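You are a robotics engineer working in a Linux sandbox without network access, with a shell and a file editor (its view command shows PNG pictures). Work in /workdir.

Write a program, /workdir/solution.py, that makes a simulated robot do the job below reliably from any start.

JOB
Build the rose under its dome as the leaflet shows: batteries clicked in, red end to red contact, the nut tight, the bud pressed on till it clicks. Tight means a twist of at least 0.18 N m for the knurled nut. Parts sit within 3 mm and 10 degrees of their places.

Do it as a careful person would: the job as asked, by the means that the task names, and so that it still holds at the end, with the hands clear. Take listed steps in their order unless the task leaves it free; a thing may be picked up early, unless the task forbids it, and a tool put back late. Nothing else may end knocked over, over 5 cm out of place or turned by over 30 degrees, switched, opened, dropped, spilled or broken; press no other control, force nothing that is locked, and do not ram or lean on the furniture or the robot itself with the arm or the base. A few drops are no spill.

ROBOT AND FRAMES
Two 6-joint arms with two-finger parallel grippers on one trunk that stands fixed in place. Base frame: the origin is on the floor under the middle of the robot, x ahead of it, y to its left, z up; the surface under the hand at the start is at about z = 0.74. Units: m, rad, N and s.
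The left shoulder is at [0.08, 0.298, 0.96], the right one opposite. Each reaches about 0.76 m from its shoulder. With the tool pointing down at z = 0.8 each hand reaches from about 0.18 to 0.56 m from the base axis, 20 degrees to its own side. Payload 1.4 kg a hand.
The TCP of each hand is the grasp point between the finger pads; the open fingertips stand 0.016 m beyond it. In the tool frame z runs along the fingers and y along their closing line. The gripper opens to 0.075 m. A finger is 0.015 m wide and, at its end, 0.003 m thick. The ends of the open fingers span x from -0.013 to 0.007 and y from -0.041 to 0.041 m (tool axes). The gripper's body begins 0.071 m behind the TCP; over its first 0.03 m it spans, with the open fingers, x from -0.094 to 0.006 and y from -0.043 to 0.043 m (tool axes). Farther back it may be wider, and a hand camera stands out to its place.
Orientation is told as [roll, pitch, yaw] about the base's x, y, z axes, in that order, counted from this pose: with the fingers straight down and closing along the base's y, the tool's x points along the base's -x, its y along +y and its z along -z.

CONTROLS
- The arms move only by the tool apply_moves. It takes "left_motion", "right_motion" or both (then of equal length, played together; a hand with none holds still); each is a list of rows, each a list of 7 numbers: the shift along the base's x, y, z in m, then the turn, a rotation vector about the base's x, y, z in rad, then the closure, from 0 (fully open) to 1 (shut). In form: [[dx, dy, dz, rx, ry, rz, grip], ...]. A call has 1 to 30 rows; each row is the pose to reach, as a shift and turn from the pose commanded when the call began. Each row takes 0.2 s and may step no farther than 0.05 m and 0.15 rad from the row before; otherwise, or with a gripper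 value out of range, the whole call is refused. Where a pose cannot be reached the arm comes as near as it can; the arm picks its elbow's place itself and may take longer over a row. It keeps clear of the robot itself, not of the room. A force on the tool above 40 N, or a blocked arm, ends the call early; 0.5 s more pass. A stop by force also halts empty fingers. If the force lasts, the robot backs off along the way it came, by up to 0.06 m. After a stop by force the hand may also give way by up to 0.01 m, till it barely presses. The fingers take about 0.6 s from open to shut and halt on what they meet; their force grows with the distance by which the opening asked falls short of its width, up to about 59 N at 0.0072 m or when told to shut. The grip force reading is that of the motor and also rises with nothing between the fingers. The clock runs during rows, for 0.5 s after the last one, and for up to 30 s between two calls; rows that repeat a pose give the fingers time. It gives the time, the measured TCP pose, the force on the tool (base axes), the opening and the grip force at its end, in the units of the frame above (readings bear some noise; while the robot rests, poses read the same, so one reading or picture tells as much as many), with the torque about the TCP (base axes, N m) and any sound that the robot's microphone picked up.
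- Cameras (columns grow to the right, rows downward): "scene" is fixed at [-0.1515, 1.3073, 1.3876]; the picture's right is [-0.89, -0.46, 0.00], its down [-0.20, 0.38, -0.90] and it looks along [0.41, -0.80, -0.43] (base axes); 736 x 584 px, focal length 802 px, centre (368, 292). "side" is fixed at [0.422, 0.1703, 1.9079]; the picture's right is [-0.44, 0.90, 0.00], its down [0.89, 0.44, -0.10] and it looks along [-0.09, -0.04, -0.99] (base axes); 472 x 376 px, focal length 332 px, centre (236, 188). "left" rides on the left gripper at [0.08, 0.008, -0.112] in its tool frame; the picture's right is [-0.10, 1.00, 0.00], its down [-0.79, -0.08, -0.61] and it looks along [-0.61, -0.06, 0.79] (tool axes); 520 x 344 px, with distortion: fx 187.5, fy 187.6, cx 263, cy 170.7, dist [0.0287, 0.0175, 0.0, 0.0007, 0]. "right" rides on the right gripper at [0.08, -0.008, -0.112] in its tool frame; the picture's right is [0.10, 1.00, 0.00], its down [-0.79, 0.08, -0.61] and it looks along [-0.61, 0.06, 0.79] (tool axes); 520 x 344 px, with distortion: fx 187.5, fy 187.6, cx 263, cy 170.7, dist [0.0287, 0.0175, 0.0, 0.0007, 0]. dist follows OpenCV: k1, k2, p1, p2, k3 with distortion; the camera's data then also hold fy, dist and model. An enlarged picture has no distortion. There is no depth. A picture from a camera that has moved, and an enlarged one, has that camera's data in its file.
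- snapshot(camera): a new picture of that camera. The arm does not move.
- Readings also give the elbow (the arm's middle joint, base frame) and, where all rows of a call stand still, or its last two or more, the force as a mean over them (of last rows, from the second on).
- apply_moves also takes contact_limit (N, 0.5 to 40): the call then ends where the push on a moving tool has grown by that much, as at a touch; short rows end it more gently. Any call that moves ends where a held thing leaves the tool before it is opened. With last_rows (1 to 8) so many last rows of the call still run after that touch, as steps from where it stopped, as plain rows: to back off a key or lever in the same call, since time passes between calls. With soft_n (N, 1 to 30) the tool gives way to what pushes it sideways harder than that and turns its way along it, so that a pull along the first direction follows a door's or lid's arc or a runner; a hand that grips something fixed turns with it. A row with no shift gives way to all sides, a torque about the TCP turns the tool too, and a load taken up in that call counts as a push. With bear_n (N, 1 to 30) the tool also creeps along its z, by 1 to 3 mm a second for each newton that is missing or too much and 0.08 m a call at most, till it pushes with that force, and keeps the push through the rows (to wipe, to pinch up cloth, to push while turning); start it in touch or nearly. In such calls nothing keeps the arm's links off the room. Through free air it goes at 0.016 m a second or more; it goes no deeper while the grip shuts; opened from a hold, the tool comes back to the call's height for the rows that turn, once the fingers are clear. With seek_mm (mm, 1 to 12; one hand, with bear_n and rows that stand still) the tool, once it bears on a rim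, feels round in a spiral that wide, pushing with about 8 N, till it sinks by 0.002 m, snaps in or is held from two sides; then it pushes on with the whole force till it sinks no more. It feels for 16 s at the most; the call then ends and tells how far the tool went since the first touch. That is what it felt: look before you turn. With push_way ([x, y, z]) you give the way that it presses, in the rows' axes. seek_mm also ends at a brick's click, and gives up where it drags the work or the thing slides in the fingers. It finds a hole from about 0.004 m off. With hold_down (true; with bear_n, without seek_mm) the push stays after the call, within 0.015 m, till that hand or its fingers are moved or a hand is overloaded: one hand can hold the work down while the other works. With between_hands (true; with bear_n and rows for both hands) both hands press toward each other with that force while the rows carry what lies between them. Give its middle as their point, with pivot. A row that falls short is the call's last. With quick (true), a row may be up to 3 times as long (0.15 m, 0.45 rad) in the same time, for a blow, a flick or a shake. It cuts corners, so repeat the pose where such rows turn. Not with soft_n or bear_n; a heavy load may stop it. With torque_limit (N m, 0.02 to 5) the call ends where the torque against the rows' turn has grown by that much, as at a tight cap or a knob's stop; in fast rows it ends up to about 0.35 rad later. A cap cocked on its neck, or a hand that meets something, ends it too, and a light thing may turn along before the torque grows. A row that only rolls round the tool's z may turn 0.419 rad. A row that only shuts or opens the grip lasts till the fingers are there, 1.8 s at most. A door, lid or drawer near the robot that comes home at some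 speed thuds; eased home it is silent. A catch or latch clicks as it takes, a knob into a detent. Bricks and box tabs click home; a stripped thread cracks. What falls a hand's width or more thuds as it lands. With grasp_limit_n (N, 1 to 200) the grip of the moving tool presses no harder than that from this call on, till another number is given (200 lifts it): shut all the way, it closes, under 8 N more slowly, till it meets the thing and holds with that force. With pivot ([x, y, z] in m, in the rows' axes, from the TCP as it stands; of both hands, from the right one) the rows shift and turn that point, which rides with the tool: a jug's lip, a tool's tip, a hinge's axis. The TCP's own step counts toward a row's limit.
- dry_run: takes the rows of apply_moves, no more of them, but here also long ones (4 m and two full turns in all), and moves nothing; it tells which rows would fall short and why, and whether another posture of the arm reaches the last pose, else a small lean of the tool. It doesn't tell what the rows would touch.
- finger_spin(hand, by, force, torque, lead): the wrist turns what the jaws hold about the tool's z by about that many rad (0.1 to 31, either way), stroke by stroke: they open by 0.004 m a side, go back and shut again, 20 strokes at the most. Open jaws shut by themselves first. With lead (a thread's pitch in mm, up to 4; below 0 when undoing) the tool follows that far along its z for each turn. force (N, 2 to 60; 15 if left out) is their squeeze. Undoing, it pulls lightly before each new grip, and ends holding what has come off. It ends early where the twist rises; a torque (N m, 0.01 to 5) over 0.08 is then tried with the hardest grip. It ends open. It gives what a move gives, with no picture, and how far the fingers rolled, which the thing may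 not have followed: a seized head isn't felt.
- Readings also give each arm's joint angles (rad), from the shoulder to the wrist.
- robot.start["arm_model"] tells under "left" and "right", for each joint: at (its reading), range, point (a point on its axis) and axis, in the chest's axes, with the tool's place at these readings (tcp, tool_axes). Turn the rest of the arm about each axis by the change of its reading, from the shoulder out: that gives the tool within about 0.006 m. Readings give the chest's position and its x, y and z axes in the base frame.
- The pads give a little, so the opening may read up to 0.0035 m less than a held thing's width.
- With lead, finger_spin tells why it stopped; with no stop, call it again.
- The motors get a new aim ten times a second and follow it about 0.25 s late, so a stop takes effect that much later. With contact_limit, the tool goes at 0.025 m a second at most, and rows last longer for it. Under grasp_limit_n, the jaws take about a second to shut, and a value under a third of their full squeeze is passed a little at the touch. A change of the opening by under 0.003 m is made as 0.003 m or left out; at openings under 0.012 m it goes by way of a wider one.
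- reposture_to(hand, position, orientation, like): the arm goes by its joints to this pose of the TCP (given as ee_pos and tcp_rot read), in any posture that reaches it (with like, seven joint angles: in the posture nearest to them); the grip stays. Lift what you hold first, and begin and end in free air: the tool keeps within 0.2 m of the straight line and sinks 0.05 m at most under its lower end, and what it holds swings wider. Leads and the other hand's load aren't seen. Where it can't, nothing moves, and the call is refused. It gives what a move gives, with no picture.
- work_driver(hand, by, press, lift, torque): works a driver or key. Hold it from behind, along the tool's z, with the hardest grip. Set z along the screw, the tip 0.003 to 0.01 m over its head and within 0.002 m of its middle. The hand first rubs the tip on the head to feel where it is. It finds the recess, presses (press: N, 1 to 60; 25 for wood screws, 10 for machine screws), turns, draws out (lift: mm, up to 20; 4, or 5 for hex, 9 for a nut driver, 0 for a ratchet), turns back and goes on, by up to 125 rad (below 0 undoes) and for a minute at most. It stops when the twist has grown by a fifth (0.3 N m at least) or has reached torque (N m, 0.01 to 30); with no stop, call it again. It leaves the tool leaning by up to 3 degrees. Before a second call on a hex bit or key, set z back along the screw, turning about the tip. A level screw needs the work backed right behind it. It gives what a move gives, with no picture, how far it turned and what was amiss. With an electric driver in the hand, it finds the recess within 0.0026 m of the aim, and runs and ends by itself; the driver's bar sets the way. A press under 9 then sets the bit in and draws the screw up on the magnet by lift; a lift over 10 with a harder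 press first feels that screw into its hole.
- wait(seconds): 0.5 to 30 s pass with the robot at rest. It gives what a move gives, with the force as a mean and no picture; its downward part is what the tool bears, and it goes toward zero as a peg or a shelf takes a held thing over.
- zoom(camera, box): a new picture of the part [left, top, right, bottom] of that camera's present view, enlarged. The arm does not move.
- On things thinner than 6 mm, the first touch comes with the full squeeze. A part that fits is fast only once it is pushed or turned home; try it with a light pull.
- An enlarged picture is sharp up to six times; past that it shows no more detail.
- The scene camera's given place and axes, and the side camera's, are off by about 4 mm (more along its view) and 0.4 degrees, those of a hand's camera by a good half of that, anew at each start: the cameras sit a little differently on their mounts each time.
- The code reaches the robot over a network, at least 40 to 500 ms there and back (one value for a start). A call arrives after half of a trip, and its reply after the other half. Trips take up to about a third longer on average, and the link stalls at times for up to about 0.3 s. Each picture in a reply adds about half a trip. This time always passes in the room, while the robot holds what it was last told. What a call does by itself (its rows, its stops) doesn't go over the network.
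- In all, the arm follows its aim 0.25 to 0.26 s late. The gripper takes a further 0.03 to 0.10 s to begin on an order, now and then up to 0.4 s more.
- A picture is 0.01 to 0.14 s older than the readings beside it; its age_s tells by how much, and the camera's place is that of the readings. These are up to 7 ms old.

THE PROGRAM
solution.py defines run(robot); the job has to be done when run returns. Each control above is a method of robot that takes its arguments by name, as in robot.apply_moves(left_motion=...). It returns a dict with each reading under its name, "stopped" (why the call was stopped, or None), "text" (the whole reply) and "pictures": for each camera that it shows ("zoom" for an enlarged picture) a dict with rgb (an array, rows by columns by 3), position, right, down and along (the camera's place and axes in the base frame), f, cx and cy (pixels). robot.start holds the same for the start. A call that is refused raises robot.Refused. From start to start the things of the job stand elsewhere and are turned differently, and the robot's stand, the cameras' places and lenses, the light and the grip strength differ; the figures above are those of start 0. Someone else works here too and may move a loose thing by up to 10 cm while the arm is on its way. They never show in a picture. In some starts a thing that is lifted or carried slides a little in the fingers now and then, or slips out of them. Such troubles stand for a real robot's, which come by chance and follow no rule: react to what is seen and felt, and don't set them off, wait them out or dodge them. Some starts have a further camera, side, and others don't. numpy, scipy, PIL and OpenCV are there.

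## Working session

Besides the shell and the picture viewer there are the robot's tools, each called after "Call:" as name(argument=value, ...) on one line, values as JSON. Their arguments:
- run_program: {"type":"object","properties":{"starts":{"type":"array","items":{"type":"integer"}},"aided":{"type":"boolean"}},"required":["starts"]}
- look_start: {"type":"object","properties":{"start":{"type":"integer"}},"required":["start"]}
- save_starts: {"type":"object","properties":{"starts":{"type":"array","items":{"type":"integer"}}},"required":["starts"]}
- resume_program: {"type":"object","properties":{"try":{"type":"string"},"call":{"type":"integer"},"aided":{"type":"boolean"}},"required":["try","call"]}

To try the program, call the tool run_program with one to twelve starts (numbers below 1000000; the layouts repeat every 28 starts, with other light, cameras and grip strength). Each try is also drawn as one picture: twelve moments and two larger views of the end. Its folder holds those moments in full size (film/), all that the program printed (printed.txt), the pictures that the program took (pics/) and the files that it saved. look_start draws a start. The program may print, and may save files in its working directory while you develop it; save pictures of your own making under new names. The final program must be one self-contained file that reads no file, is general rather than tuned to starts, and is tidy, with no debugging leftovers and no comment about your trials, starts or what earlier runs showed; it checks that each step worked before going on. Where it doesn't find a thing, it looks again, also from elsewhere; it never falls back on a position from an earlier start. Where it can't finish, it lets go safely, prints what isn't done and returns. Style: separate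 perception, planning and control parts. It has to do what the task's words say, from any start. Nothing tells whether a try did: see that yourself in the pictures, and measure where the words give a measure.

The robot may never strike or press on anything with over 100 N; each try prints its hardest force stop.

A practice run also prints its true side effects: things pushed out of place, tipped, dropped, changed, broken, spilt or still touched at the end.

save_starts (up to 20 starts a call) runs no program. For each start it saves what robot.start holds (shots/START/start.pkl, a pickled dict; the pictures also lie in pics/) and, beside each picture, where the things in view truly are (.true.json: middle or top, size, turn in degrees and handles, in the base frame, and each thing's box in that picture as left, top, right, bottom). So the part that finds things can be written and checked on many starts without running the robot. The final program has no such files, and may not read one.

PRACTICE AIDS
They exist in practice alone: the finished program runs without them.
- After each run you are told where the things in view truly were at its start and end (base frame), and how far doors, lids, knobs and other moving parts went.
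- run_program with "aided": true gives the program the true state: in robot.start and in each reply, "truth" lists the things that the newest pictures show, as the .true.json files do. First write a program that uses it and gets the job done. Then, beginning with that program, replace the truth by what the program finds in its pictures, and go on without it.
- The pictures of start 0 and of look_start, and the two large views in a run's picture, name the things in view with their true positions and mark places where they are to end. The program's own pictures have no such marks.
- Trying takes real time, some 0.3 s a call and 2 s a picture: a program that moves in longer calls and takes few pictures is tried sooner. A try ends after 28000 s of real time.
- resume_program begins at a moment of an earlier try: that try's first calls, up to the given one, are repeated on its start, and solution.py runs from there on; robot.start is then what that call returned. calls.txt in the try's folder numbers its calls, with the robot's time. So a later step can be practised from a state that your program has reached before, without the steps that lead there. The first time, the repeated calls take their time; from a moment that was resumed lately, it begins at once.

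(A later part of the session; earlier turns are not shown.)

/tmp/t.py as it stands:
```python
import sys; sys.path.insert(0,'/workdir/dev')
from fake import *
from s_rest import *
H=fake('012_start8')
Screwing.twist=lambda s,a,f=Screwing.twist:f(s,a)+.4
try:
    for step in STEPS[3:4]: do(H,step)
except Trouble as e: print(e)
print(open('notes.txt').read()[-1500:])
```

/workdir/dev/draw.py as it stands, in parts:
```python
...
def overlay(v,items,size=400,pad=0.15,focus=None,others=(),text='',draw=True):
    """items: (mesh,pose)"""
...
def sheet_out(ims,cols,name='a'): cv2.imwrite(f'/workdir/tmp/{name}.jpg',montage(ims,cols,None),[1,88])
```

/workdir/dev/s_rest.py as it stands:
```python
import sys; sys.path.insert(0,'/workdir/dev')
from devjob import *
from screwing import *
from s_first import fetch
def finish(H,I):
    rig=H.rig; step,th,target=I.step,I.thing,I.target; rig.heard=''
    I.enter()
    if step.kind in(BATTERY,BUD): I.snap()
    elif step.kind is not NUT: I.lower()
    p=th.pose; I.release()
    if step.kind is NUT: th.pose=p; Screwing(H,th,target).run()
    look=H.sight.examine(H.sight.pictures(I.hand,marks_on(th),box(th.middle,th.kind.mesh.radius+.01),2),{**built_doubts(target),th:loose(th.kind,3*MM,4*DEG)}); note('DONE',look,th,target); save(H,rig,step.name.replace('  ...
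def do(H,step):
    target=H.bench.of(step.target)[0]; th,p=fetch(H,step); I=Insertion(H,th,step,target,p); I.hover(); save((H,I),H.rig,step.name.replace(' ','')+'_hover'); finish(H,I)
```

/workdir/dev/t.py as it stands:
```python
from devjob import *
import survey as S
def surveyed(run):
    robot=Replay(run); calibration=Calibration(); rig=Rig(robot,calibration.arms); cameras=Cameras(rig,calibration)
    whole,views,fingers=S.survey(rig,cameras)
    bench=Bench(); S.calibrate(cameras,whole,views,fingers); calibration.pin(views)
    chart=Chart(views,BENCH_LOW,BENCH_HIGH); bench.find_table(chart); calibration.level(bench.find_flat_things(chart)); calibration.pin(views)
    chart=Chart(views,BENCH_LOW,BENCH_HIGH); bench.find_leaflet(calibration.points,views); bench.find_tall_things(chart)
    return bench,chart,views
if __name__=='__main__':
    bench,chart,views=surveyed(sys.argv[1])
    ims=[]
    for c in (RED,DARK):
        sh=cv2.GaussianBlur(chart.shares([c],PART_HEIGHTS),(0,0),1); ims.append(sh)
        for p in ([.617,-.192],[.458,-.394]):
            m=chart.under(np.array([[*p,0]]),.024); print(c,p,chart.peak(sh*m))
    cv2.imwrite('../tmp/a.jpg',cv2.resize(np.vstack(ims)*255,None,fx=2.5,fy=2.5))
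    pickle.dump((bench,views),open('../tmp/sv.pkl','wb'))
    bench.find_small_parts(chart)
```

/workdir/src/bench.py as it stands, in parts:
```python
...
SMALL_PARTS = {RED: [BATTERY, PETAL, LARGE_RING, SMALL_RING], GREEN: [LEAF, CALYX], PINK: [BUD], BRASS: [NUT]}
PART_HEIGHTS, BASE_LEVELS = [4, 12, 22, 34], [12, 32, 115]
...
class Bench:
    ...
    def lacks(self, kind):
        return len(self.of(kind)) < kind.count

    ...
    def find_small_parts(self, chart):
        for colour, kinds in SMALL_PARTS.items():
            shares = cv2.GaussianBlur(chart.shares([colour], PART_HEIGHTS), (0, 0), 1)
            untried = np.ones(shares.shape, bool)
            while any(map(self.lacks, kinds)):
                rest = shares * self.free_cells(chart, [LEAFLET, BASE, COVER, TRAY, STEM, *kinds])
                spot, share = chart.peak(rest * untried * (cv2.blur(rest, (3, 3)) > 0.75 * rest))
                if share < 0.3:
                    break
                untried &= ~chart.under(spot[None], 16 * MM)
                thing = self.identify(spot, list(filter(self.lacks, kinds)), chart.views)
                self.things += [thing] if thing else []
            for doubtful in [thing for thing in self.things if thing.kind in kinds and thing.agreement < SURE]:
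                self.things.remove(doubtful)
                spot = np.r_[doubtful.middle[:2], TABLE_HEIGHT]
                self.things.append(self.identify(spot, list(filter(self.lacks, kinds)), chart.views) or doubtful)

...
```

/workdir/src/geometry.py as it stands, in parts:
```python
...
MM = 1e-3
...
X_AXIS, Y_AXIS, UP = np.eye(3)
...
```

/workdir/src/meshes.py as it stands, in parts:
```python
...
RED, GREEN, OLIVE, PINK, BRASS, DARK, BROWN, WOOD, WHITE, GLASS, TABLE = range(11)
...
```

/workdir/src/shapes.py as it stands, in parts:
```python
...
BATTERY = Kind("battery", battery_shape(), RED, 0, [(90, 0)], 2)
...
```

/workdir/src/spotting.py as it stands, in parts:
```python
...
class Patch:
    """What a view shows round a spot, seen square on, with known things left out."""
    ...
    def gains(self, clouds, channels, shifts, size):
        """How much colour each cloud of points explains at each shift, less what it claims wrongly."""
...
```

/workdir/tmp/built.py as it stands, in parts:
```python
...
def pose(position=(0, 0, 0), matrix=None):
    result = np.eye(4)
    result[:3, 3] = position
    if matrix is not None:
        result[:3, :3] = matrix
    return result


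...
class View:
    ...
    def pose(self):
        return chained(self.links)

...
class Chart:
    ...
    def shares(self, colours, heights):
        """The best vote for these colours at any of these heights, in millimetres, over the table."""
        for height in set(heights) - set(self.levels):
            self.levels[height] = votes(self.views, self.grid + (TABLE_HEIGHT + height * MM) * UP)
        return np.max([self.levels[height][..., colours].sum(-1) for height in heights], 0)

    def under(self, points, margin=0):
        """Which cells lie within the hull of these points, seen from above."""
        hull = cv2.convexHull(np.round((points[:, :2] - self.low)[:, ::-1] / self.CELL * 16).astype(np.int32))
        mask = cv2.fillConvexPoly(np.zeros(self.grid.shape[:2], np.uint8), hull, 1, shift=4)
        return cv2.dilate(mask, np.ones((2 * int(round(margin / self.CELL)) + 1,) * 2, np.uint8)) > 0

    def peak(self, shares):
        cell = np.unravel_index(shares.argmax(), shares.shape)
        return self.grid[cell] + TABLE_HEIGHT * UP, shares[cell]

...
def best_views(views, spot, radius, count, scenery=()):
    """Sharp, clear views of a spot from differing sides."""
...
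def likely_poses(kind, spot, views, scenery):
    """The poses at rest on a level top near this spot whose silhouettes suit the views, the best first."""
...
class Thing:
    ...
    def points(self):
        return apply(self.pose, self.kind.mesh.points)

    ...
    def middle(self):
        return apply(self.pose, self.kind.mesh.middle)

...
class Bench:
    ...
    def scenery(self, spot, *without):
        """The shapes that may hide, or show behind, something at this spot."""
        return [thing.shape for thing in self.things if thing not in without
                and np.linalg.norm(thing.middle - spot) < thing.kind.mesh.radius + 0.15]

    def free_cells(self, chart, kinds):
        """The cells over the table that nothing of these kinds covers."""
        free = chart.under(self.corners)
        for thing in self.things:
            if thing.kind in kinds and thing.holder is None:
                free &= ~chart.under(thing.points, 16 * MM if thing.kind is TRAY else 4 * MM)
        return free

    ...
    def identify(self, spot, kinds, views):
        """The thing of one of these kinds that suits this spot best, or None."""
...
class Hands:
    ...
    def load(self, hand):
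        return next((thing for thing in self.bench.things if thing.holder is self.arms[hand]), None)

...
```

```bash
cd /workdir/dev; export OMP_NUM_THREADS=1; ls ../runs/036_start47 | head -20; cat ed.py; cat > t2.py <<'E'
from t import *
class R: n=0
for run in sys.argv[1:]:
    bench,chart,views=surveyed(run)
    B.print=lambda *a:print(*a)
    t=time.time(); bench.find_small_parts(chart); print(run,'%.0f s'%(time.time()-t),[k.name for ks in SMALL_PARTS.values() for k in ks if bench.lacks(k)])
    for c,ks in SMALL_PARTS.items():
        sh=cv2.GaussianBlur(chart.shares([c],PART_HEIGHTS),(0,0),1)
        print([(t.kind.name,round(float(chart.peak(sh*chart.under(t.points,.004))[1]),2)) for t in bench.things if t.kind in ks])
E
sed -i 's/                if share < 0.3:/                if share < 0.12:/' ../src/bench.py; (timeout 500 python3 t2.py 036_start47 027_start13 > ../tmp/o1 2>&1 &  timeout 500 python3 t2.py 027_start16 036_start45 > ../tmp/o2 2>&1; wait); cut -c1-220 ../tmp/o1 ../tmp/o2
```

```text
calls.txt
ck_0099_start.pkl
film
film.png
looks
notes.txt
pics
printed.txt
replies.pkl
solution.py
def sub(f,*pairs):
    f='/workdir/'+f; s=open(f).read()
    for a,b in zip(pairs[::2],pairs[1::2]):
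        assert s.count(a)>=1,(f,a)
        s=s.replace(a,b)
    open(f,'w').write(s)
def cut(f,a,b,new=''):
    """replace from a up to (not including) b"""
    f='/workdir/'+f; s=open(f).read(); i=s.index(a); j=s.index(b,i+1) if b else len(s); open(f,'w').write(s[:i]+new+s[j:])
[0.492 0.128] [('large ring', 0.8), ('large ring', 0.57), ('large ring', 0.47), ('small ring', 0.43), ('petal', 0.36)]
[0.508 0.224] [('small ring', 0.79), ('small ring', 0.6), ('small ring', 0.44), ('petal', 0.41), ('petal', 0.25)]
[0.7   0.032] [('petal', 0.75), ('petal', 0.48), ('petal', 0.45), ('battery', 0.24), ('battery', 0.19)]
[0.708 0.144] [('petal', 0.87), ('petal', 0.59), ('petal', 0.53), ('battery', 0.16), ('battery', 0.14)]
[0.564 0.204] [('petal', 0.88), ('petal', 0.58), ('petal', 0.57), ('battery', 0.15), ('battery', 0.01)]
[ 0.508 -0.292] [('petal', 0.83), ('petal', 0.5), ('petal', 0.46), ('battery', 0.29), ('battery', 0.25)]
[ 0.472 -0.4  ] [('battery', 0.72)]
[0.516 0.088] [('battery', 0.19)]
[0.648 0.2  ] [('calyx', 0.75), ('calyx', 0.53), ('calyx', 0.51), ('leaf', 0.34), ('leaf', 0.33)]
[ 0.628 -0.056] [('leaf', 0.83), ('leaf', 0.82), ('leaf', 0.82)]
[ 0.28  -0.144] [('leaf', 0.79), ('leaf', 0.79), ('leaf', 0.39)]
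[0.436 0.088] [('leaf', 0.69), ('leaf', 0.5), ('leaf', 0.42)]
[0.264 0.112] [('bud', 0.81), ('bud', 0.71), ('bud', 0.7)]
[ 0.284 -0.24 ] [('nut', 0.73), ('nut', 0.61)]
036_start47 39 s ['battery']
[('large ring', 0.96), ('small ring', 0.95), ('petal', 0.94), ('petal', 0.93), ('petal', 0.91), ('petal', 0.76), ('battery', 0.54)]
[('calyx', 0.96), ('leaf', 0.89), ('leaf', 0.87), ('leaf', 0.87)]
[('bud', 0.87)]
[('nut', 0.66)]
[0.62 0.16] [('large ring', 0.77), ('large ring', 0.51), ('large ring', 0.43), ('petal', 0.35), ('petal', 0.34)]
[0.62 0.08] [('petal', 0.76), ('petal', 0.61), ('petal', 0.49), ('small ring', 0.26), ('small ring', 0.25)]
[0.44  0.144] [('small ring', 0.81), ('small ring', 0.57), ('small ring', 0.45), ('petal', 0.38), ('petal', 0.31)]
[0.752 0.2  ] [('petal', 0.75), ('petal', 0.74), ('petal', 0.53), ('battery', 0.19), ('battery', 0.14)]
[0.516 0.32 ] [('petal', 0.86), ('petal', 0.64), ('petal', 0.55), ('battery', 0.25), ('battery', 0.2)]
[0.6   0.224] [('petal', 0.83), ('petal', 0.5), ('petal', 0.41), ('battery', 0.27), ('battery', 0.2)]
[ 0.492 -0.22 ] [('battery', 0.8)]
[0.436 0.12 ] [('battery', 0.1)]
[0.608 0.136] [('battery', 0.1)]
[0.656 0.136] [('battery', 0.09)]
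[ 0.592 -0.332] [('battery', 0.83)]
[0.28 0.18] [('calyx', 0.66), ('calyx', 0.65), ('calyx', 0.64), ('leaf', 0.25), ('leaf', 0.23)]
[ 0.344 -0.124] [('leaf', 0.82), ('leaf', 0.82), ('leaf', 0.39)]
[0.336 0.352] [('leaf', 0.89), ('leaf', 0.89), ('leaf', 0.46)]
[0.268 0.016] [('leaf', 0.85), ('leaf', 0.85), ('leaf', 0.47)]
[ 0.616 -0.06 ] [('bud', 0.75), ('bud', 0.75), ('bud', 0.59)]
[ 0.496 -0.316] [('nut', 0.83), ('nut', 0.71)]
027_start13 23 s []
[('large ring', 0.97), ('petal', 0.96), ('small ring', 0.96), ('petal', 0.95), ('petal', 0.94), ('petal', 0.92), ('battery', 0.56), ('battery', 0.3)]
[('calyx', 0.97), ('leaf', 0.93), ('leaf', 0.92), ('leaf', 0.92)]
[('bud', 0.89)]
[('nut', 0.72)]
[0.5 0.1] [('large ring', 0.79), ('large ring', 0.37), ('large ring', 0.36), ('small ring', 0.3), ('petal', 0.26)]
[ 0.372 -0.244] [('petal', 0.87), ('petal', 0.77), ('petal', 0.47), ('small ring', 0.29), ('small ring', 0.28)]
[0.588 0.232] [('petal', 0.83), ('petal', 0.6), ('petal', 0.55), ('small ring', 0.31), ('small ring', 0.26)]
[0.512 0.228] [('small ring', 0.74), ('small ring', 0.53), ('small ring', 0.46), ('petal', 0.37), ('petal', 0.34)]
[0.6   0.016] [('petal', 0.79), ('petal', 0.78), ('petal', 0.52), ('battery', 0.18), ('battery', 0.17)]
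[ 0.576 -0.132] [('petal', 0.82), ('petal', 0.55), ('petal', 0.46), ('battery', 0.26), ('battery', 0.25)]
[0.532 0.064] [('battery', 0.16)]
[ 0.268 -0.14 ] [('battery', 0.74)]
[0.532 0.12 ] [('battery', 0.17), ('battery', 0.1)]
[0.644 0.136] [('calyx', 0.74), ('calyx', 0.52), ('calyx', 0.51), ('leaf', 0.35), ('leaf', 0.31)]
[0.288 0.04 ] [('leaf', 0.8), ('leaf', 0.8), ('leaf', 0.36)]
[0.412 0.232] [('leaf', 0.75), ('leaf', 0.74), ('leaf', 0.4)]
[0.28  0.224] [('leaf', 0.8), ('leaf', 0.79), ('leaf', 0.78)]
[ 0.424 -0.096] [('bud', 0.74), ('bud', 0.64), ('bud', 0.63)]
[ 0.368 -0.28 ] [('nut', 0.79), ('nut', 0.69)]
027_start16 39 s ['battery']
[('large ring', 0.97), ('petal', 0.96), ('petal', 0.95), ('small ring', 0.94), ('petal', 0.91), ('petal', 0.9), ('battery', 0.51)]
[('calyx', 0.97), ('leaf', 0.92), ('leaf', 0.91), ('leaf', 0.87)]
[('bud', 0.82)]
[('nut', 0.68)]
[0.596 0.036] [('large ring', 0.78), ('large ring', 0.49), ('large ring', 0.39), ('petal', 0.35), ('petal', 0.33)]
[0.608 0.272] [('petal', 0.62), ('petal', 0.6), ('petal', 0.48), ('petal', 0.43), ('petal', 0.42)]
[ 0.556 -0.236] [('petal', 0.63), ('petal', 0.52), ('petal', 0.47), ('petal', 0.46), ('petal', 0.45)]
[0.372 0.34 ] [('petal', 0.79), ('petal', 0.59), ('petal', 0.44), ('small ring', 0.22), ('small ring', 0.22)]
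[0.584 0.3  ] [('small ring', 0.75), ('small ring', 0.4), ('petal', 0.35), ('petal', 0.34), ('small ring', 0.27)]
[0.544 0.308] [('petal', 0.77), ('petal', 0.61), ('petal', 0.59), ('battery', 0.16), ('battery', 0.12)]
[0.628 0.056] [('battery', 0.11)]
[ 0.492 -0.232] [('battery', 0.62)]
[ 0.32  -0.036] [('battery', 0.66)]
[0.6074 0.2834] [('petal', 0.81), ('petal', 0.79), ('petal', 0.56)]
[ 0.5553 -0.239 ] [('petal', 0.68), ('petal', 0.61), ('petal', 0.52)]
[ 0.505  -0.2304] [('battery', 0.6), ('battery', 0.46)]
[0.276 0.036] [('calyx', 0.64), ('calyx', 0.61), ('calyx', 0.58), ('calyx', 0.57), ('calyx', 0.57)]
[0.416 0.212] [('leaf', 0.7), ('leaf', 0.69), ('leaf', 0.47)]
[ 0.308 -0.092] [('leaf', 0.67), ('leaf', 0.65), ('leaf', 0.56)]
[0.296 0.156] [('leaf', 0.76), ('leaf', 0.39), ('leaf', 0.38)]
[0.2722 0.0364] [('calyx', 0.58), ('calyx', 0.56), ('calyx', 0.55), ('calyx', 0.54), ('calyx', 0.53)]
[0.3   0.324] [('bud', 0.63), ('bud', 0.61), ('bud', 0.6), ('bud', 0.59), ('bud', 0.55)]
[0.298  0.3232] [('bud', 0.59), ('bud', 0.53), ('bud', 0.52), ('bud', 0.51), ('bud', 0.5)]
[ 0.328 -0.116] [('nut', 0.65), ('nut', 0.56)]
[ 0.327  -0.1036] [('nut', 0.62), ('nut', 0.54), ('nut', 0.52)]
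036_start45 22 s []
[('large ring', 0.97), ('petal', 0.92), ('small ring', 0.92), ('petal', 0.73), ('battery', 0.53), ('petal', 0.95), ('petal', 0.94), ('battery', 0.58)]
[('leaf', 0.85), ('leaf', 0.81), ('leaf', 0.8), ('calyx', 0.97)]
[('bud', 0.83)]
[('nut', 0.55)]
```

```bash
cd /workdir; cat src/planner.py
```

```text
from functools import lru_cache
import cv2
import numpy as np
from scipy.spatial.transform import Rotation
from geometry import *
from kinematics import *
from shapes import *
from collision import *
from grasps import *
from bench import *

# ----------------------------------------------------------------------------
# Choosing hands and grasps: straight to the seat, by way of the other hand, or by way of the table.
# ----------------------------------------------------------------------------
PARKED = np.array([-0.4, -0.55, 1.6, 1.3, np.pi / 2, 0])
LIFT = 0.035
SCANT = 0.03
HANDOVER_COST, STAGING_COST = 2.5, 4.0
OTHER = {"left": "right", "right": "left"}
MEETINGS = np.array([pose(place, matrix) for place in [(0.36, 0, 0.88), (0.42, 0.1, 0.88), (0.42, -0.1, 0.88), (0.4, 0, 0.97)]
                     for matrix in Rotation.random(1200, 0).as_matrix()])

ATTITUDES = np.array([pose(matrix=matrix) for matrix in Rotation.random(120000, 1).as_matrix() if matrix[2, 2] < -0.2])


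def strain(model, tools, slack=0.06):
    """How awkward each tool pose is for the arm; endless if it leaves the joints less than this slack."""
    joints = model.solve(tools)
    room = np.minimum(joints - JOINT_LOW, JOINT_HIGH - joints)
    room[..., 2] = np.minimum(room[..., 2], joints[..., 2] - FOREARM_BEND - 0.2)
    cost = 5 * (np.clip(0.4 - room, 0, None) ** 2).sum(-1) + 0.7 * (1 + tools[..., 2, 2])
    return np.where(model.slack(joints) > slack, cost, np.inf)


def alike(poses, other, distance, angle):
    """Which of these poses lie within this distance and angle of another."""
    return ((np.linalg.norm(poses[..., :3, 3] - other[:3, 3], axis=-1) < distance)
            & ((poses[..., :3, :3] * other[:3, :3]).sum((-1, -2)) > 1 + 2 * np.cos(angle)))


def cheapest(entries):
    """The best result among (lower bound, function) entries; each function gives something with a cost, or None."""
    best = None
    for bound, settle in sorted(entries, key=lambda entry: entry[0]):
        if bound >= (best.cost - 0.03 if best else np.inf):
            break
        result = settle()
        if result and (best is None or result.cost < best.cost):
            best = result
    return best


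def lowest(bounds, settle, most):
    """As cheapest, for an array of bounds and a function of their index."""
    order = np.argsort(bounds, axis=None)[:most]
    return cheapest((bounds.flat[flat], lambda flat=flat: settle(*np.unravel_index(flat, bounds.shape))) for flat in order)


class Move:
    """A hand's pose at a part, with the opening on the way in or out, and the height at which it lets go.

    If it has a shift, the hand drags the part by that.
    """

    shift = None

    def __init__(self, hand, grasp, part, opening, cost, release=0.0):
        self.hand, self.grasp, self.part, self.opening, self.cost, self.release = hand, grasp, part, opening, cost, release

    @property
    def tool(self):
        return self.part @ self.grasp.pose

    def dearer(self, extra):
        return Move(self.hand, self.grasp, self.part, self.opening, self.cost + extra, self.release)


class Choices:
    """The costs of these grasps on a part at any of these poses; bounds are by reach alone.

    The more slack is asked of the joints, the more room is asked round the hand.
    """

    def __init__(self, model, obstacles, parts, grasps, slack):
        self.model, self.obstacles, self.parts, self.grasps, self.slack = model, obstacles, parts, grasps, slack
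        self.margin = 1.2 * MM if slack > SCANT else 0.0
        self.known = {}

    def reach(self, *ways):
        return np.max([strain(self.model, tools, self.slack) for tools in ways], 0)

    def tightness(self, tools, width):
        """The cost of the least clearance at these poses."""
        balls = arm_balls(self.model, self.model.solve(np.array(tools)), width)
        room = table_room(balls).min() + 0.5 * MM
        for posture in balls:
            if not room > self.margin:
                return np.inf
            room = min(room, self.obstacles.room(posture, 4 * MM))
        return 0.2 * (4 - room / MM) if room > self.margin else np.inf

    def best(self, index):
        if index not in self.known:
            self.known[index] = cheapest(
                (bounds.min(), lambda rank=rank, bounds=bounds: lowest(bounds, lambda turn: self.settle(index, turn, rank), 6))
                for rank, bounds in enumerate(self.bounds[index].reshape(len(self.parts), -1).T))
        return self.known[index]

    @property
    def least(self):
        return self.bounds.reshape(len(self.grasps), -1).min(1)


def tips_over_table(tools, widths):
    """Whether the fingers and the palm stay over the table, for tool poses by grasp."""
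    corners = np.vstack([finger_rings(0)[[0, 2, -1]].reshape(-1, 3) * MM, [(0.093, 0.013, -0.1), (0.007, 0.02, -0.062)]])
    heights = (tools[..., 2, [0, 2]] @ corners[:, [0, 2]].T - abs(tools[..., 2, 1:2]) * (corners[:, 1] + widths[:, None, None] / 2))
    return heights.min(-1) + tools[..., 2, 3] > TABLE_HEIGHT + 0.9 * MM


class Picks(Choices):
    def __init__(self, model, obstacles, parts, grasps, slack):
        super().__init__(model, obstacles, parts, grasps, slack)
        tools = parts @ np.array([grasp.pose for grasp in grasps])[:, None]
        self.bounds = self.reach(tools, backed(tools, STANDOFF), shifted(tools, LIFT * UP / 2))
        self.bounds += np.array([grasp.cost + 1.5 * (grasp.passes and grasp.kind not in (BUD, STEM)) for grasp in grasps])[:, None]
        self.bounds[~tips_over_table(tools, np.array([grasp.openings[-1] for grasp in grasps]))] = np.inf

    def settle(self, index, turn, _):
        grasp, moves = self.grasps[index], []
        tool = self.parts[turn] @ grasp.pose
        shut = self.tightness([tool, shifted(tool, LIFT * UP / 2)], grasp.width + 2 * MM)
        for rank, opening in enumerate(grasp.openings if shut < np.inf else ()):
            if grasp.fits(opening):
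                cost = max(shut, self.tightness([backed(tool, back) for back in (0, 0.015, STANDOFF)], opening)) + 0.25 * rank
                moves.append(Move(self.model.hand, grasp, self.parts[turn], opening, self.bounds[index, turn] + cost))
                if cost <= shut + 0.25 * (rank + 1):
                    break
        return min((move for move in moves if move.cost < np.inf), key=lambda move: move.cost, default=None)


class Places(Choices):
    """The part comes straight down from the entry height and is let go at one of the release heights, each dearer by early."""

    def __init__(self, model, obstacles, parts, grasps, slack, entry, releases, early=0.3):
        super().__init__(model, obstacles, parts, grasps, slack)
        self.entry, self.releases = entry, releases
        tools = parts @ np.array([grasp.settled for grasp in grasps])[:, None]
        top = self.reach(shifted(tools, entry * UP)) / 2
        lowered = [shifted(tools, release * UP) for release in releases]
        self.bounds = np.stack([np.maximum(top, self.reach(low, backed(low, 0.03))) + early * rank
                                for rank, low in enumerate(lowered)], -1)
        self.bounds[~tips_over_table(tools, np.array([grasp.width for grasp in grasps])) & (releases[-1] < 5 * MM)] = np.inf

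    def settle(self, index, turn, rank):
        grasp, release = self.grasps[index], self.releases[rank]
        tool = shifted(self.parts[turn] @ grasp.settled, release * UP)
        way, opening = [backed(tool, back) for back in (0, 0.012, 0.03)], grasp.width + 7 * MM
        cost = self.tightness(way, opening)
        if cost > 0.1:
            opening = grasp.width + 3 * MM
            cost = self.tightness(way, opening) + 0.1
        if cost < np.inf:
            cost = max(cost, self.tightness([shifted(tool, share * (self.entry - release) * UP) for share in (0.1, 0.4, 1)],
                                            grasp.width))
        cost += self.bounds[index, turn, rank]
        return Move(self.model.hand, grasp, self.parts[turn], opening, cost, release) if cost < np.inf else None


@lru_cache(64)
def hand_surface(width):
    return Obstacles([hand_balls(width)[:, :3]])


class Planner:
    """Plans for one part and one step, on the bench as it is now."""

    def __init__(self, models, bench, thing, step):
        self.models, self.bench, self.thing, self.kind, self.step = models, bench, thing, thing.kind, step
        self.shapes = [other.shape for other in bench.things if other is not thing]
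        self.obstacles = {hand: Obstacles.of(self.shapes, arm_balls(models[OTHER[hand]], PARKED, 0.04, fine=False)[:, :3])
                          for hand in HANDS}
        self.grasps = grasps_of(self.kind)
        self.seats = bench.of(BASE)[0].pose @ step.seat @ self.kind.turns
        self.places = {hand: self.seating(hand, self.grasps, 0.1) for hand in HANDS}
        self.handovers = {}

    def seating(self, hand, grasps, slack):
        step = self.step
        places = Places(self.models[hand], self.obstacles[hand], self.seats, grasps, slack, step.entry, step.releases,
                        1.2 if step.clicks else 0.3)
        places.bounds[[not grasp.places for grasp in grasps]] = np.inf
        return places

    def seat(self, hand, held):
        """How this hand puts the part that it holds in its seat, or None."""
        return self.seating(hand, [held], SCANT).best(0)

    def meeting(self, giver, held, taken):
        """The part's pose at which the two hands can both hold it."""
        taker = OTHER[giver]
        giving, taking = MEETINGS @ held.settled, MEETINGS @ taken.pose
        bounds = strain(self.models[giver], giving) + strain(self.models[taker], taking)
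        bounds += (strain(self.models[giver], backed(giving, 0.03)) + strain(self.models[taker], backed(taking, STANDOFF))) / 9

        def settle(index):
            balls = [arm_balls(self.models[hand], self.models[hand].solve(tool), 0.02, fine=False)
                     for hand, tool in ((giver, giving[index]), (taker, backed(taking[index], STANDOFF)))]
            room = min(self.obstacles[giver].room(balls[0]), self.obstacles[taker].room(balls[1]), *map(table_room, balls),
                       Obstacles([balls[0][:, :3]]).room(balls[1]))
            return Move(taker, taken, MEETINGS[index], taken.openings[0], bounds[index] / 2) if room > 0.02 else None

        return lowest(bounds, settle, 25)

    def taking(self, giver, held, bounds, sequel, most):
        """The best grasp by which the other hand takes the part over; the sequel gives what it then does."""

        def settle(index):
            taken = self.grasps[index]
            between_hands = inverse(held.settled) @ taken.pose
            coming = moved(np.array([backed(between_hands, back) for back in (0, 0.02)]), hand_balls(round(taken.openings[0], 3)))
            room = hand_surface(round(held.width + 4 * MM, 3)).room(coming, 0.02).min()
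            after = room > 6 * MM and taken.fits(taken.openings[0]) and sequel(index)
            meeting = after and self.meeting(giver, held, taken)
            return meeting and meeting.dearer(after.cost + taken.cost + 30 * (0.02 - room))

        return lowest(bounds + [grasp.cost + 0.4 for grasp in self.grasps], settle, most)

    def handover(self, giver, held):
        """How the other hand takes the part over so that it can seat it, or None."""
        places, key = self.places[OTHER[giver]], (giver, held.settled.tobytes())
        if key not in self.handovers:
            bounds = np.where([grasp.passes or held.passes for grasp in self.grasps], places.least, np.inf)
            self.handovers[key] = self.taking(giver, held, bounds, places.best, 60)
        return self.handovers[key]

    def turn_over(self, giver, held):
        """As handover, by any grasp, or by one from which the part can be handed back for seating."""
        places = self.places[OTHER[giver]]
        return (self.taking(giver, held, places.least, places.best, 600)
                or self.taking(giver, held, np.where([grasp.passes for grasp in self.grasps], 4.0, np.inf),
                               lambda index: self.handover(OTHER[giver], self.grasps[index]), 20))

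    def onward(self, hand):
        """For each grasp, a lower bound of what it costs to seat the part straight away, and by the other hand."""
        passing = self.places[OTHER[hand]].least[[grasp.passes for grasp in self.grasps]].min(initial=np.inf)
        return self.places[hand].least, np.array([np.inf if grasp.passes else HANDOVER_COST + 1 + passing
                                                  for grasp in self.grasps])

    def picks(self, hand, parts, grasps):
        """The choices of picking the part up; those like one that has failed are dearer."""
        picks = Picks(self.models[hand], self.obstacles[hand], parts, grasps, 0.05)
        for failed in self.thing.failures:
            picks.bounds += 0.8 * alike(parts @ np.array([grasp.pose for grasp in grasps])[:, None], failed, 0.01, 0.4)
        return picks

    def pick(self, part, staging=True):
        """The best way to pick the part up from this pose, with all that follows counted in, or None."""
        entries = []
        for hand in HANDS:
            picks = self.picks(hand, part @ self.kind.turns, self.grasps)
            direct, passed = self.onward(hand)
            ways = [(direct, lambda index, hand=hand: self.places[hand].best(index), 0),
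                    (passed, lambda index, hand=hand: self.handover(hand, self.grasps[index]), HANDOVER_COST)]
            if staging:
                extra = STAGING_COST * (1 + len(self.thing.stages)) + 2 * HANDOVER_COST * (self.kind is PETAL)
                ways.append((self.put_down_bounds(hand) + extra, None, extra))
            for bounds, sequel, extra in ways:
                def settle(index, picks=picks, sequel=sequel, extra=extra, bounds=bounds):
                    move = picks.best(index)
                    if move and not sequel:
                        return move.dearer(bounds[index])
                    after = move and sequel(index)
                    return after and move.dearer(after.cost + extra)

                totals = picks.least + bounds
                entries += [(totals[index], lambda index=index, settle=settle: settle(index))
                            for index in np.argsort(totals)[:120] if totals[index] < np.inf]
        return cheapest(entries)

    def attitudes(self, hand, part, most):
        """Some orientations in which the fingertips get to the part's near side, with the palm over the table."""
        model, middle = self.models[hand], apply(part, self.kind.mesh.middle)
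        tools = pose(middle + 0.016 * unit((model.chain.foot - middle) * (1, 1, 0)) + 3 * MM * UP) @ ATTITUDES @ pose(-TIP)
        tools = tools[strain(model, tools, 0.05) < np.inf]
        return tools[apply(tools, PALM.points)[..., 2].min(-1) > TABLE_HEIGHT + 2 * MM][:most, :3, :3]

    def snatch(self, part):
        """The best makeshift way to pick the part up from this pose, or None."""
        moves = []
        for hand in HANDS:
            grasps = snatches(self.kind, part, self.attitudes(hand, part, 700))
            if grasps:
                picks = self.picks(hand, part[None], grasps)
                moves.append(lowest(picks.least, picks.best, 400))
        return min(filter(None, moves), key=lambda move: move.cost, default=None)

    def slides(self, part):
        """The shifts by which the part can slide over the table, those to roomy and near places first."""
        points, found = moved(part, padded(self.kind.mesh, 3 * MM, 0))[:, None], []
        middle, obstacles = apply(part, self.kind.mesh.middle), self.obstacles[HANDS[0]]
        for angle in np.arange(16) * np.pi / 8:
            allowed = (obstacles.room(points, 2 * MM) < 2 * MM).sum() + 1
            for step in range(1, 13):
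                shift = 5 * MM * step * np.array([np.cos(angle), np.sin(angle), 0])
                rooms = obstacles.room(points + np.r_[shift, 0], 0.03)
                if (rooms < 2 * MM).sum() > allowed or cv2.pointPolygonTest(self.bench.corners, (middle + shift)[:2], True) < 0.04:
                    break
                stretch = min(np.linalg.norm((middle + shift - model.chain.foot)[:2]) for model in self.models.values())
                found += [(max(stretch, 0.5) - 1.5 * rooms.min() + 0.3 * np.linalg.norm(shift), shift)] * (step % 4 == 0)
        return [shift for _, shift in sorted(found, key=lambda entry: entry[0])]

    def hold_down(self, part, holds, shift):
        """The best of each hand's holds for dragging the part by this shift, or None."""
        moves, parts = [], np.array([shifted(part, share * shift) for share in (0, 0.3, 0.6, 1)])
        for hand in filter(holds.get, HANDS):
            ways = self.picks(hand, parts, holds[hand])

            def settle(index):
                tools = parts @ ways.grasps[index].pose
                move = Move(hand, ways.grasps[index], part, 0.0, ways.bounds[index].max())
                move.cost, move.shift = move.cost + ways.tightness([*tools, backed(tools[0], STANDOFF)], 0.0), shift
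                return move if move.cost < np.inf else None

            moves.append(lowest(ways.bounds.max(1), settle, 40))
        return min(filter(None, moves), key=lambda move: move.cost, default=None)

    def drag(self, part):
        """How a hand drags a flat part over the table to where it can be picked up, or None."""
        if self.kind not in (PETAL, LEAF) or apply(part, self.kind.mesh.points)[:, 2].min() > TABLE_HEIGHT + 3 * MM:
            return None
        holds = {hand: holds_down(self.kind, part, self.attitudes(hand, part, 1000)) for hand in HANDS}
        moves = (self.hold_down(part, holds, shift) for shift in self.slides(part)[:30])
        return next((move for move in filter(None, moves)
                     if self.pick(shifted(part, move.shift)) or self.snatch(shifted(part, move.shift))), None)

    def confirm(self, move, part):
        """The same grasp on the part at this pose, if it can still be had, or None."""
        picks = Picks(self.models[move.hand], self.obstacles[move.hand], part[None], [move.grasp], SCANT)
        picks.bounds[:] = picks.reach(part[None] @ move.grasp.pose)
        return picks.best(0)

    def press(self):
        """How a hand presses the part home, with the arm as stiff as may be, or None."""
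        spots, grasps, moves = pose(self.thing.top) @ COVER.turns, presses(self.kind), []
        for hand, model in self.models.items():
            ways = Places(model, self.obstacles[hand], spots, grasps, 0.06, LIFT, np.array([-MM, MM]))
            moves += [move.dearer(500 * model.give(model.solve(move.tool), UP))
                      for move in filter(None, map(ways.best, range(len(grasps))))]
        return min(moves, key=lambda move: move.cost, default=None)

    def rest_poses(self, spots):
        rests = [shifted(rest, -apply(rest, self.kind.mesh.middle) * (1, 1, 0)) for rest in self.kind.rests]
        return np.array([pose(spot) @ at(yaw=yaw) @ rest for spot in spots for rest in rests
                         for yaw in (range(0, 360, 20) if abs(rest[2, 2]) < 0.99 else range(0, 90, 30))]).reshape(-1, 4, 4)

    def put_down_bounds(self, hand):
        """For each grasp, how well the hand could set the part down at rest before itself."""
        parts = self.rest_poses([(0.42, 0.05 * self.models[hand].chain.side, TABLE_HEIGHT)])
        parts = (parts[:, None] @ self.kind.turns[::max(1, len(self.kind.turns) // 12)]).reshape(-1, 4, 4)
        least = Places(self.models[hand], None, parts, self.grasps, 0.05, LIFT, np.array([2 * MM])).least
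        return np.minimum(least, 3)

    def free_spots(self, count=10):
        """Bare places on the table, as wide apart and as roomy as may be."""
        spots = np.stack(np.meshgrid(np.arange(0.24, 0.6, 0.015), np.arange(-0.35, 0.35, 0.015), [TABLE_HEIGHT]), -1).reshape(-1, 3)
        ground = np.vstack([surface(*shape)[::3] for shape in self.shapes]) * (1, 1, 0)
        room = cKDTree(ground).query(spots * (1, 1, 0))[0]
        room = np.minimum(room, [cv2.pointPolygonTest(self.bench.corners, spot[:2], True) - 0.01 for spot in spots])
        worth = np.minimum(room - self.kind.footprint, 0.04)
        worth = np.where(worth > 5 * MM, worth + 0.06 - 0.1 * np.linalg.norm(spots[:, :2] - (0.4, 0), axis=1), 0)
        chosen = []
        while len(chosen) < count and worth.max() > 0:
            chosen.append(spots[worth.argmax()])
            worth[np.linalg.norm(spots - chosen[-1], axis=1) < 0.06] = 0
        return chosen

    def downs(self, hand, held, parts):
        """The ways to set the held part down in these poses."""
        laid = (parts[:, None] @ self.kind.turns).reshape(-1, 4, 4)
        return Places(self.models[hand], self.obstacles[hand], laid, [held], SCANT, LIFT, np.array([2 * MM]))

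    def put_away(self, hand, held, part):
        """How this hand gets rid of the part on a bare spot: at rest if it can, else as it is held; or None."""
        spots = self.free_spots()
        hanging = pose(matrix=part[:3, :3]) @ pose(-self.kind.mesh.middle)
        hanging[2, 3] -= apply(hanging, self.kind.mesh.points)[:, 2].min()
        as_held = np.array([pose(spot + rise * MM * UP) @ at(yaw=yaw) @ hanging
                            for rise in (0, 6, 15) for spot in spots for yaw in range(0, 360, 30)])
        for parts in (self.rest_poses(spots), *np.split(as_held, 3)) if spots else ():
            downs = self.downs(hand, held, parts)
            move = lowest(downs.bounds[0, :, 0], lambda index: downs.settle(0, index, 0), 40)
            if move:
                return move
        return None

    def stage(self, hand, held):
        """How this hand sets the part down so that it can be seated from there, or None."""
        parts, turns = self.rest_poses(self.free_spots()), self.kind.turns
        if not len(parts):
            return None
        downs = self.downs(hand, held, parts)
        laid = downs.parts
        down_bounds = downs.bounds.reshape(len(parts), len(turns))
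        onward = np.full(len(parts), np.inf)
        again = sum(1.5 * alike(parts, stage, 0.03, 0.8) for stage in self.thing.stages) + np.zeros(len(parts))
        for taker in HANDS:
            costs = np.minimum(*self.onward(taker)) + [grasp.cost for grasp in self.grasps]
            chosen = [index for index in np.argsort(costs)[:4000 // len(turns) ** 2 + 12] if costs[index] < np.inf]
            if chosen:
                picks = Picks(self.models[taker], None, laid, [self.grasps[index] for index in chosen], 0.15)
                costs = costs[chosen] - [self.grasps[index].cost for index in chosen]
                onward = np.minimum(onward, (picks.bounds + costs[:, None]).min(0).reshape(len(parts), -1).min(1))

        def settle(index):
            down = lowest(down_bounds[index], lambda turn: downs.settle(0, index * len(turns) + turn, 0), 5)
            after = down and self.pick(parts[index], staging=False)
            return after and down.dearer(after.cost + again[index])

        return lowest(down_bounds.min(1) + onward + again + 0.5, settle, 12)


def hardest_first(models, bench, steps):
    """Steps whose order is free, in the order that leaves the hands most room."""
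    base, order = bench.of(BASE)[0], []

    def cost(step, before):
        trial = Bench()
        trial.things = [thing for thing in bench.things if thing.kind is not step.kind or thing.holder]
        trial.things += [Thing(other.kind, base.pose @ other.seat) for other in before if other is not step]
        places = Planner(models, trial, Thing(step.kind, np.eye(4)), step).places.values()
        return min((move.cost for way in places if (move := lowest(way.least, way.best, 60))), default=np.inf)

    while len(steps) > 1:
        order.insert(0, min(steps, key=lambda step: cost(step, steps)))
        steps = [step for step in steps if step is not order[0]]
    return steps + order
```

```bash
cd /workdir/dev; export OMP_NUM_THREADS=1; cat > t2.py <<'E'
from t import *
run=sys.argv[1]
bench,chart,views=surveyed(run)
sh=cv2.GaussianBlur(chart.shares([RED],PART_HEIGHTS),(0,0),1); dk=cv2.GaussianBlur(chart.shares([DARK],PART_HEIGHTS),(0,0),1)
bench.find_small_parts(chart)
free=bench.free_cells(chart,[LEAFLET,BASE,COVER,TRAY,STEM,BATTERY,PETAL,LARGE_RING,SMALL_RING])
im=np.dstack([dk,0.3*~free,sh]); cv2.imwrite(f'../tmp/{sys.argv[2]}.png',np.uint8(cv2.resize(im*255,None,fx=3,fy=3,interpolation=0)))
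print([(t.kind.name,t.middle.round(3)) for t in bench.things if t.kind in (LEAFLET,BATTERY)]); print(bench.of(LEAFLET)[0].points.round(3))
E
(timeout 500 python3 t2.py 036_start47 a > ../tmp/o1 2>&1 &  timeout 500 python3 t2.py 027_start16 b > ../tmp/o2 2>&1; wait); cut -c1-220 ../tmp/o1 ../tmp/o2; python3 -c "
import cv2,numpy as np
cv2.imwrite('../tmp/a.jpg',np.vstack([cv2.imread('../tmp/a.png'),cv2.imread('../tmp/b.png')]))"
```

```text
[('leaflet', array([ 0.786, -0.741,  0.878])), ('battery', array([ 0.46 , -0.39 ,  0.747]))]
[[ 0.795 -0.959  0.851]
 [ 0.795 -0.959  0.851]
 [ 0.795 -0.959  0.851]
 [ 0.795 -0.959  0.851]
 [ 0.795 -0.959  0.851]
 [ 0.688 -0.961  0.74 ]
 [ 0.688 -0.961  0.744]
 [ 0.84  -0.958  1.015]
 [ 0.865 -0.958  1.015]
 [ 0.89  -0.958  0.74 ]
 [ 0.681 -0.525  0.74 ]
 [ 0.681 -0.525  0.744]
 [ 0.833 -0.523  1.015]
 [ 0.858 -0.522  1.015]
 [ 0.883 -0.522  0.74 ]
 [ 0.787 -0.523  0.851]
 [ 0.787 -0.523  0.851]
 [ 0.787 -0.523  0.851]
 [ 0.787 -0.523  0.851]
 [ 0.787 -0.523  0.851]]
[('leaflet', array([ 0.75 , -0.757,  0.878])), ('battery', array([ 0.268, -0.155,  0.747]))]
[[ 0.748 -0.975  0.851]
 [ 0.748 -0.975  0.851]
 [ 0.748 -0.975  0.851]
 [ 0.748 -0.975  0.851]
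 [ 0.748 -0.975  0.851]
 [ 0.642 -0.971  0.74 ]
 [ 0.642 -0.971  0.744]
 [ 0.794 -0.976  1.015]
 [ 0.819 -0.977  1.015]
 [ 0.844 -0.978  0.74 ]
 [ 0.657 -0.535  0.74 ]
 [ 0.657 -0.535  0.744]
 [ 0.809 -0.541  1.015]
 [ 0.834 -0.541  1.015]
 [ 0.859 -0.542  0.74 ]
 [ 0.763 -0.539  0.851]
 [ 0.763 -0.539  0.851]
 [ 0.763 -0.539  0.851]
 [ 0.763 -0.539  0.851]
 [ 0.763 -0.539  0.851]]
```

View /workdir/tmp/a.jpg

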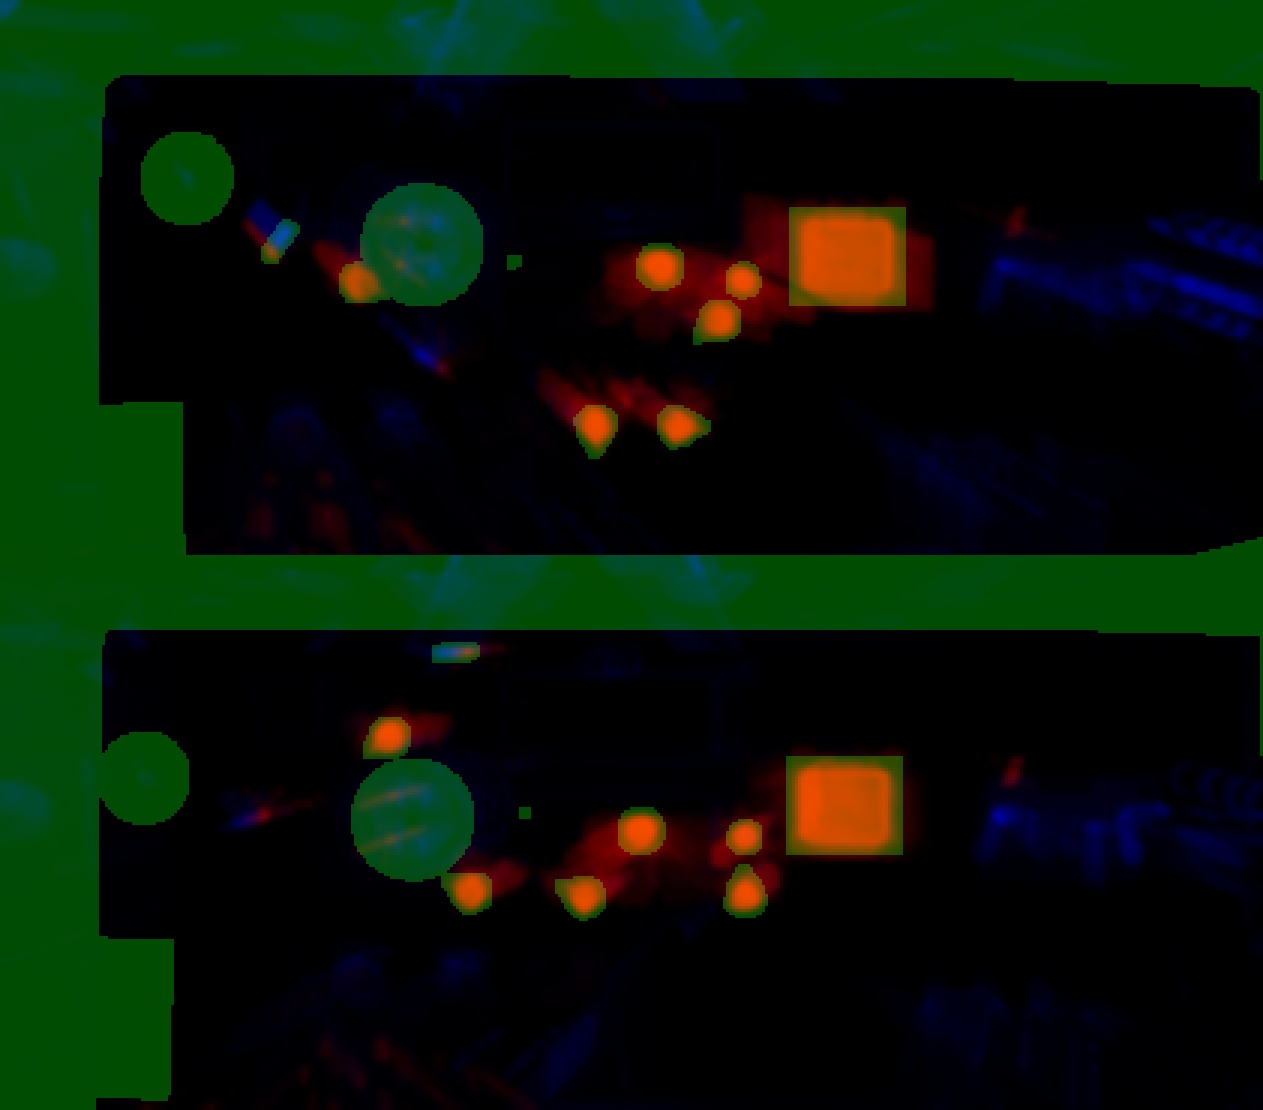

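```bash
cd /workdir/dev; export OMP_NUM_THREADS=1; cat > t2.py <<'E'
from t import *
run=sys.argv[1]
bench,chart,views=surveyed(run)
sh=cv2.GaussianBlur(chart.shares([RED],PART_HEIGHTS),(0,0),1)
p=np.array(eval(sys.argv[3]))
spot,s=chart.peak(sh*chart.under(np.array([[*p,0]]),.024)); print(spot,s, (cv2.blur(sh,(3,3))/sh)[np.unravel_index((sh*chart.under(np.array([[*p,0]]),.024)).argmax(),sh.shape)])
sc=bench.scenery(spot); print(len(sc))
vs=best_views(views,spot+15*MM*UP,.04,6,sc); print([(v.camera,round(v.focal*MM/np.linalg.norm(v.pose[:3,3]-spot),2)) for v in vs])
g=list(itertools.islice(likely_poses(BATTERY,spot,vs,sc),4)); print(len(g))
B.print=print
print(bench.identify(spot,[BATTERY],views)); print(bench.identify(np.r_[p,.74],[BATTERY],views))
sheet_out([overlay(v,[(BATTERY.mesh,pose(spot))],200,focus=box(spot,.04),draw=False,text=v.camera) for v in vs],6,sys.argv[2])
E
(timeout 500 python3 t2.py 036_start47 b '[.617,-.192]' > ../tmp/o1 2>&1 &  timeout 500 python3 t2.py 027_start16 c '[.49,-.43]' > ../tmp/o2 2>&1; wait); cut -c1-220 ../tmp/o1 ../tmp/o2; python3 -c "
import cv2,numpy as np
cv2.imwrite('../tmp/a.jpg',np.vstack([cv2.imread('../tmp/b.jpg'),cv2.imread('../tmp/c.jpg')]))"
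```

```text
[ 0.628 -0.172  0.74 ] 0.28706074 0.80185163
3
[('scene', np.float64(1.59)), ('right', np.float64(0.77)), ('left', np.float64(0.63)), ('right', np.float64(0.7)), ('left', np.float64(0.55)), ('right', np.float64(0.73))]
0
None
[ 0.617 -0.192] [('battery', 0.77)]
<bench.Thing object at 0x7f3a86d59c50>
[ 0.484 -0.408  0.74 ] 0.41721123 0.84208953
4
[('scene', np.float64(1.51)), ('right', np.float64(1.01)), ('right', np.float64(0.99)), ('right', np.float64(0.82)), ('right', np.float64(0.75)), ('right', np.float64(0.78))]
0
None
None
```

View /workdir/tmp/a.jpg

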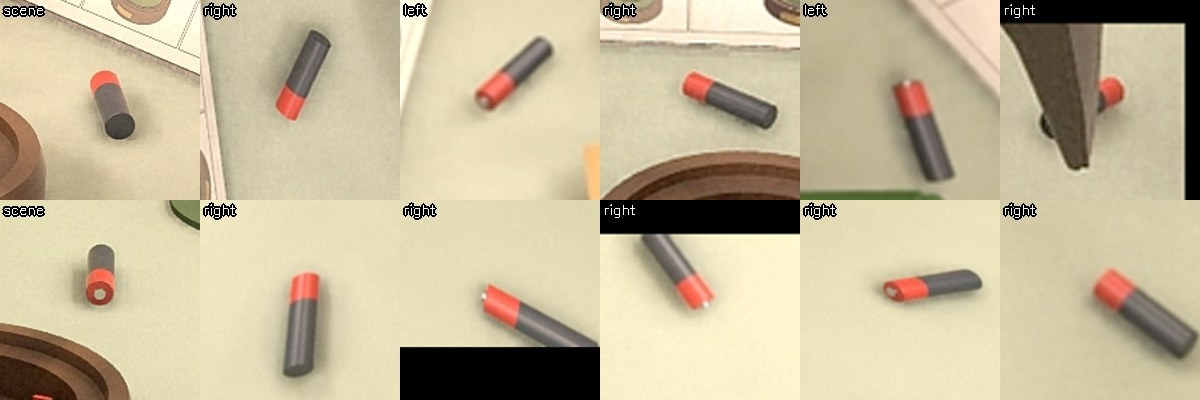

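```bash
cd /workdir/dev; export OMP_NUM_THREADS=1; grep -n "BATTERY\|^class Kind" -A3 ../src/shapes.py | head -60; cat > t2.py <<'E'
from t import *
import spotting
bench,views=pickle.load(open('../tmp/sv.pkl','rb'))
spot=np.array([.628,-.172,.74])
sc=bench.scenery(spot)
vs=best_views(views,spot+15*MM*UP,.04,6,sc)
rp=spotting.ranked_poses
def f(kind,lying,places,gains,lt):
    i,j=np.unravel_index(gains.argmax(),gains.shape); print(gains.max(),np.isnan(gains).sum(),places[j],lying[i][:3,2]); return rp(kind,lying,places,gains,lt)
spotting.ranked_poses=f
for s in (spot,np.array([.617,-.192,.74])):
    print(len(list(likely_poses(BATTERY,s,vs,sc))))
    for v in vs: list(likely_poses(BATTERY,s,[v],sc))
ims=[]
for v in vs:
    P=Patch(v,spot+.007*UP,1.4*MM,30,np.array([RED,DARK]),sc); ims.append(cv2.resize(np.uint8(255*np.dstack([P.chances[...,1],~P.open*.5,P.chances[...,0]])),(200,200),interpolation=0))
sheet_out(ims,6)
E
timeout 500 python3 t2.py
```

```text
10:BATTERY_SIDE, BATTERY_HEIGHT = 29, 21
11-POST_TOP, PETAL_CIRCLE = 54, 13
12-
13-
--
33:    for y in (-BATTERY_SIDE, BATTERY_SIDE):
34-        for x, colour in ((16, RED), (-16, WHITE)):
35-            solids.append(block((x - 2.9, y - 7.4, 10), (x + 2.9, y + 7.4, 14), DARK))
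36-            solids += [block((x - 2.9, y + 7.4 * way, 10), (x + 2.9, y + 10.3 * way, 21.3), DARK) for way in (1, -1)]
--
129:class Kind:
130-    """A sort of thing: its shape, its main colour, its symmetry about z (0 for round) and how it tends to lie."""
131-
132-    def __init__(self, name, mesh, colour, symmetry=1, rests=((0, 0),), count=1):
--
149:BATTERY = Kind("battery", battery_shape(), RED, 0, [(90, 0)], 2)
150-COVER = Kind("cover", Mesh(lathe([(8.6, 0), (56, 0), (56, 4), (17, 4), (15, 14), (8.6, 14)], OLIVE, 40, True)), OLIVE, 0)
151-NUT = Kind("nut", Mesh(lathe([(8.4, 0), (15.5, 0), (15.5, 8.4), (14.5, 9.4), (8.4, 9.4)], BRASS, 32, True)), BRASS, 0)
152-STEM = Kind("stem", stem_shape(), GREEN, 4, [(90, 0)])
-13.289349 0 [ 0.619  -0.187   0.7461] [0.5878 0.809  0.    ]
0
-10.807101 0 [ 0.616  -0.193   0.7491] [0.5878 0.809  0.    ]
35.57587 0 [ 0.619  -0.187   0.7581] [0.509  0.7006 0.5   ]
-23.193047 0 [ 0.61   -0.175   0.7551] [ 0.2676 -0.8236 -0.5   ]
19.148222 0 [ 0.607  -0.184   0.7581] [0.    0.866 0.5  ]
23.482105 0 [ 0.619  -0.187   0.7461] [0.5878 0.809  0.    ]
3.9609647 0 [ 0.607  -0.172   0.7551] [ 0.9187 -0.2985 -0.2588]
-19.619385 0 [ 0.62   -0.186   0.7461] [0.5878 0.809  0.    ]
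0
-9.918671 0 [ 0.599  -0.207   0.7551] [ 0.5678  0.7815 -0.2588]
31.27911 0 [ 0.62   -0.186   0.7521] [0.5678 0.7815 0.2588]
-23.555817 0 [ 0.611  -0.174   0.7551] [ 0.2676 -0.8236 -0.5   ]
17.35273 0 [ 0.608  -0.186   0.7551] [0.2985 0.9187 0.2588]
24.622375 0 [ 0.62   -0.186   0.7461] [0.5878 0.809  0.    ]
5.6298666 0 [ 0.614  -0.213   0.7671] [-0.    -0.5    0.866]
```

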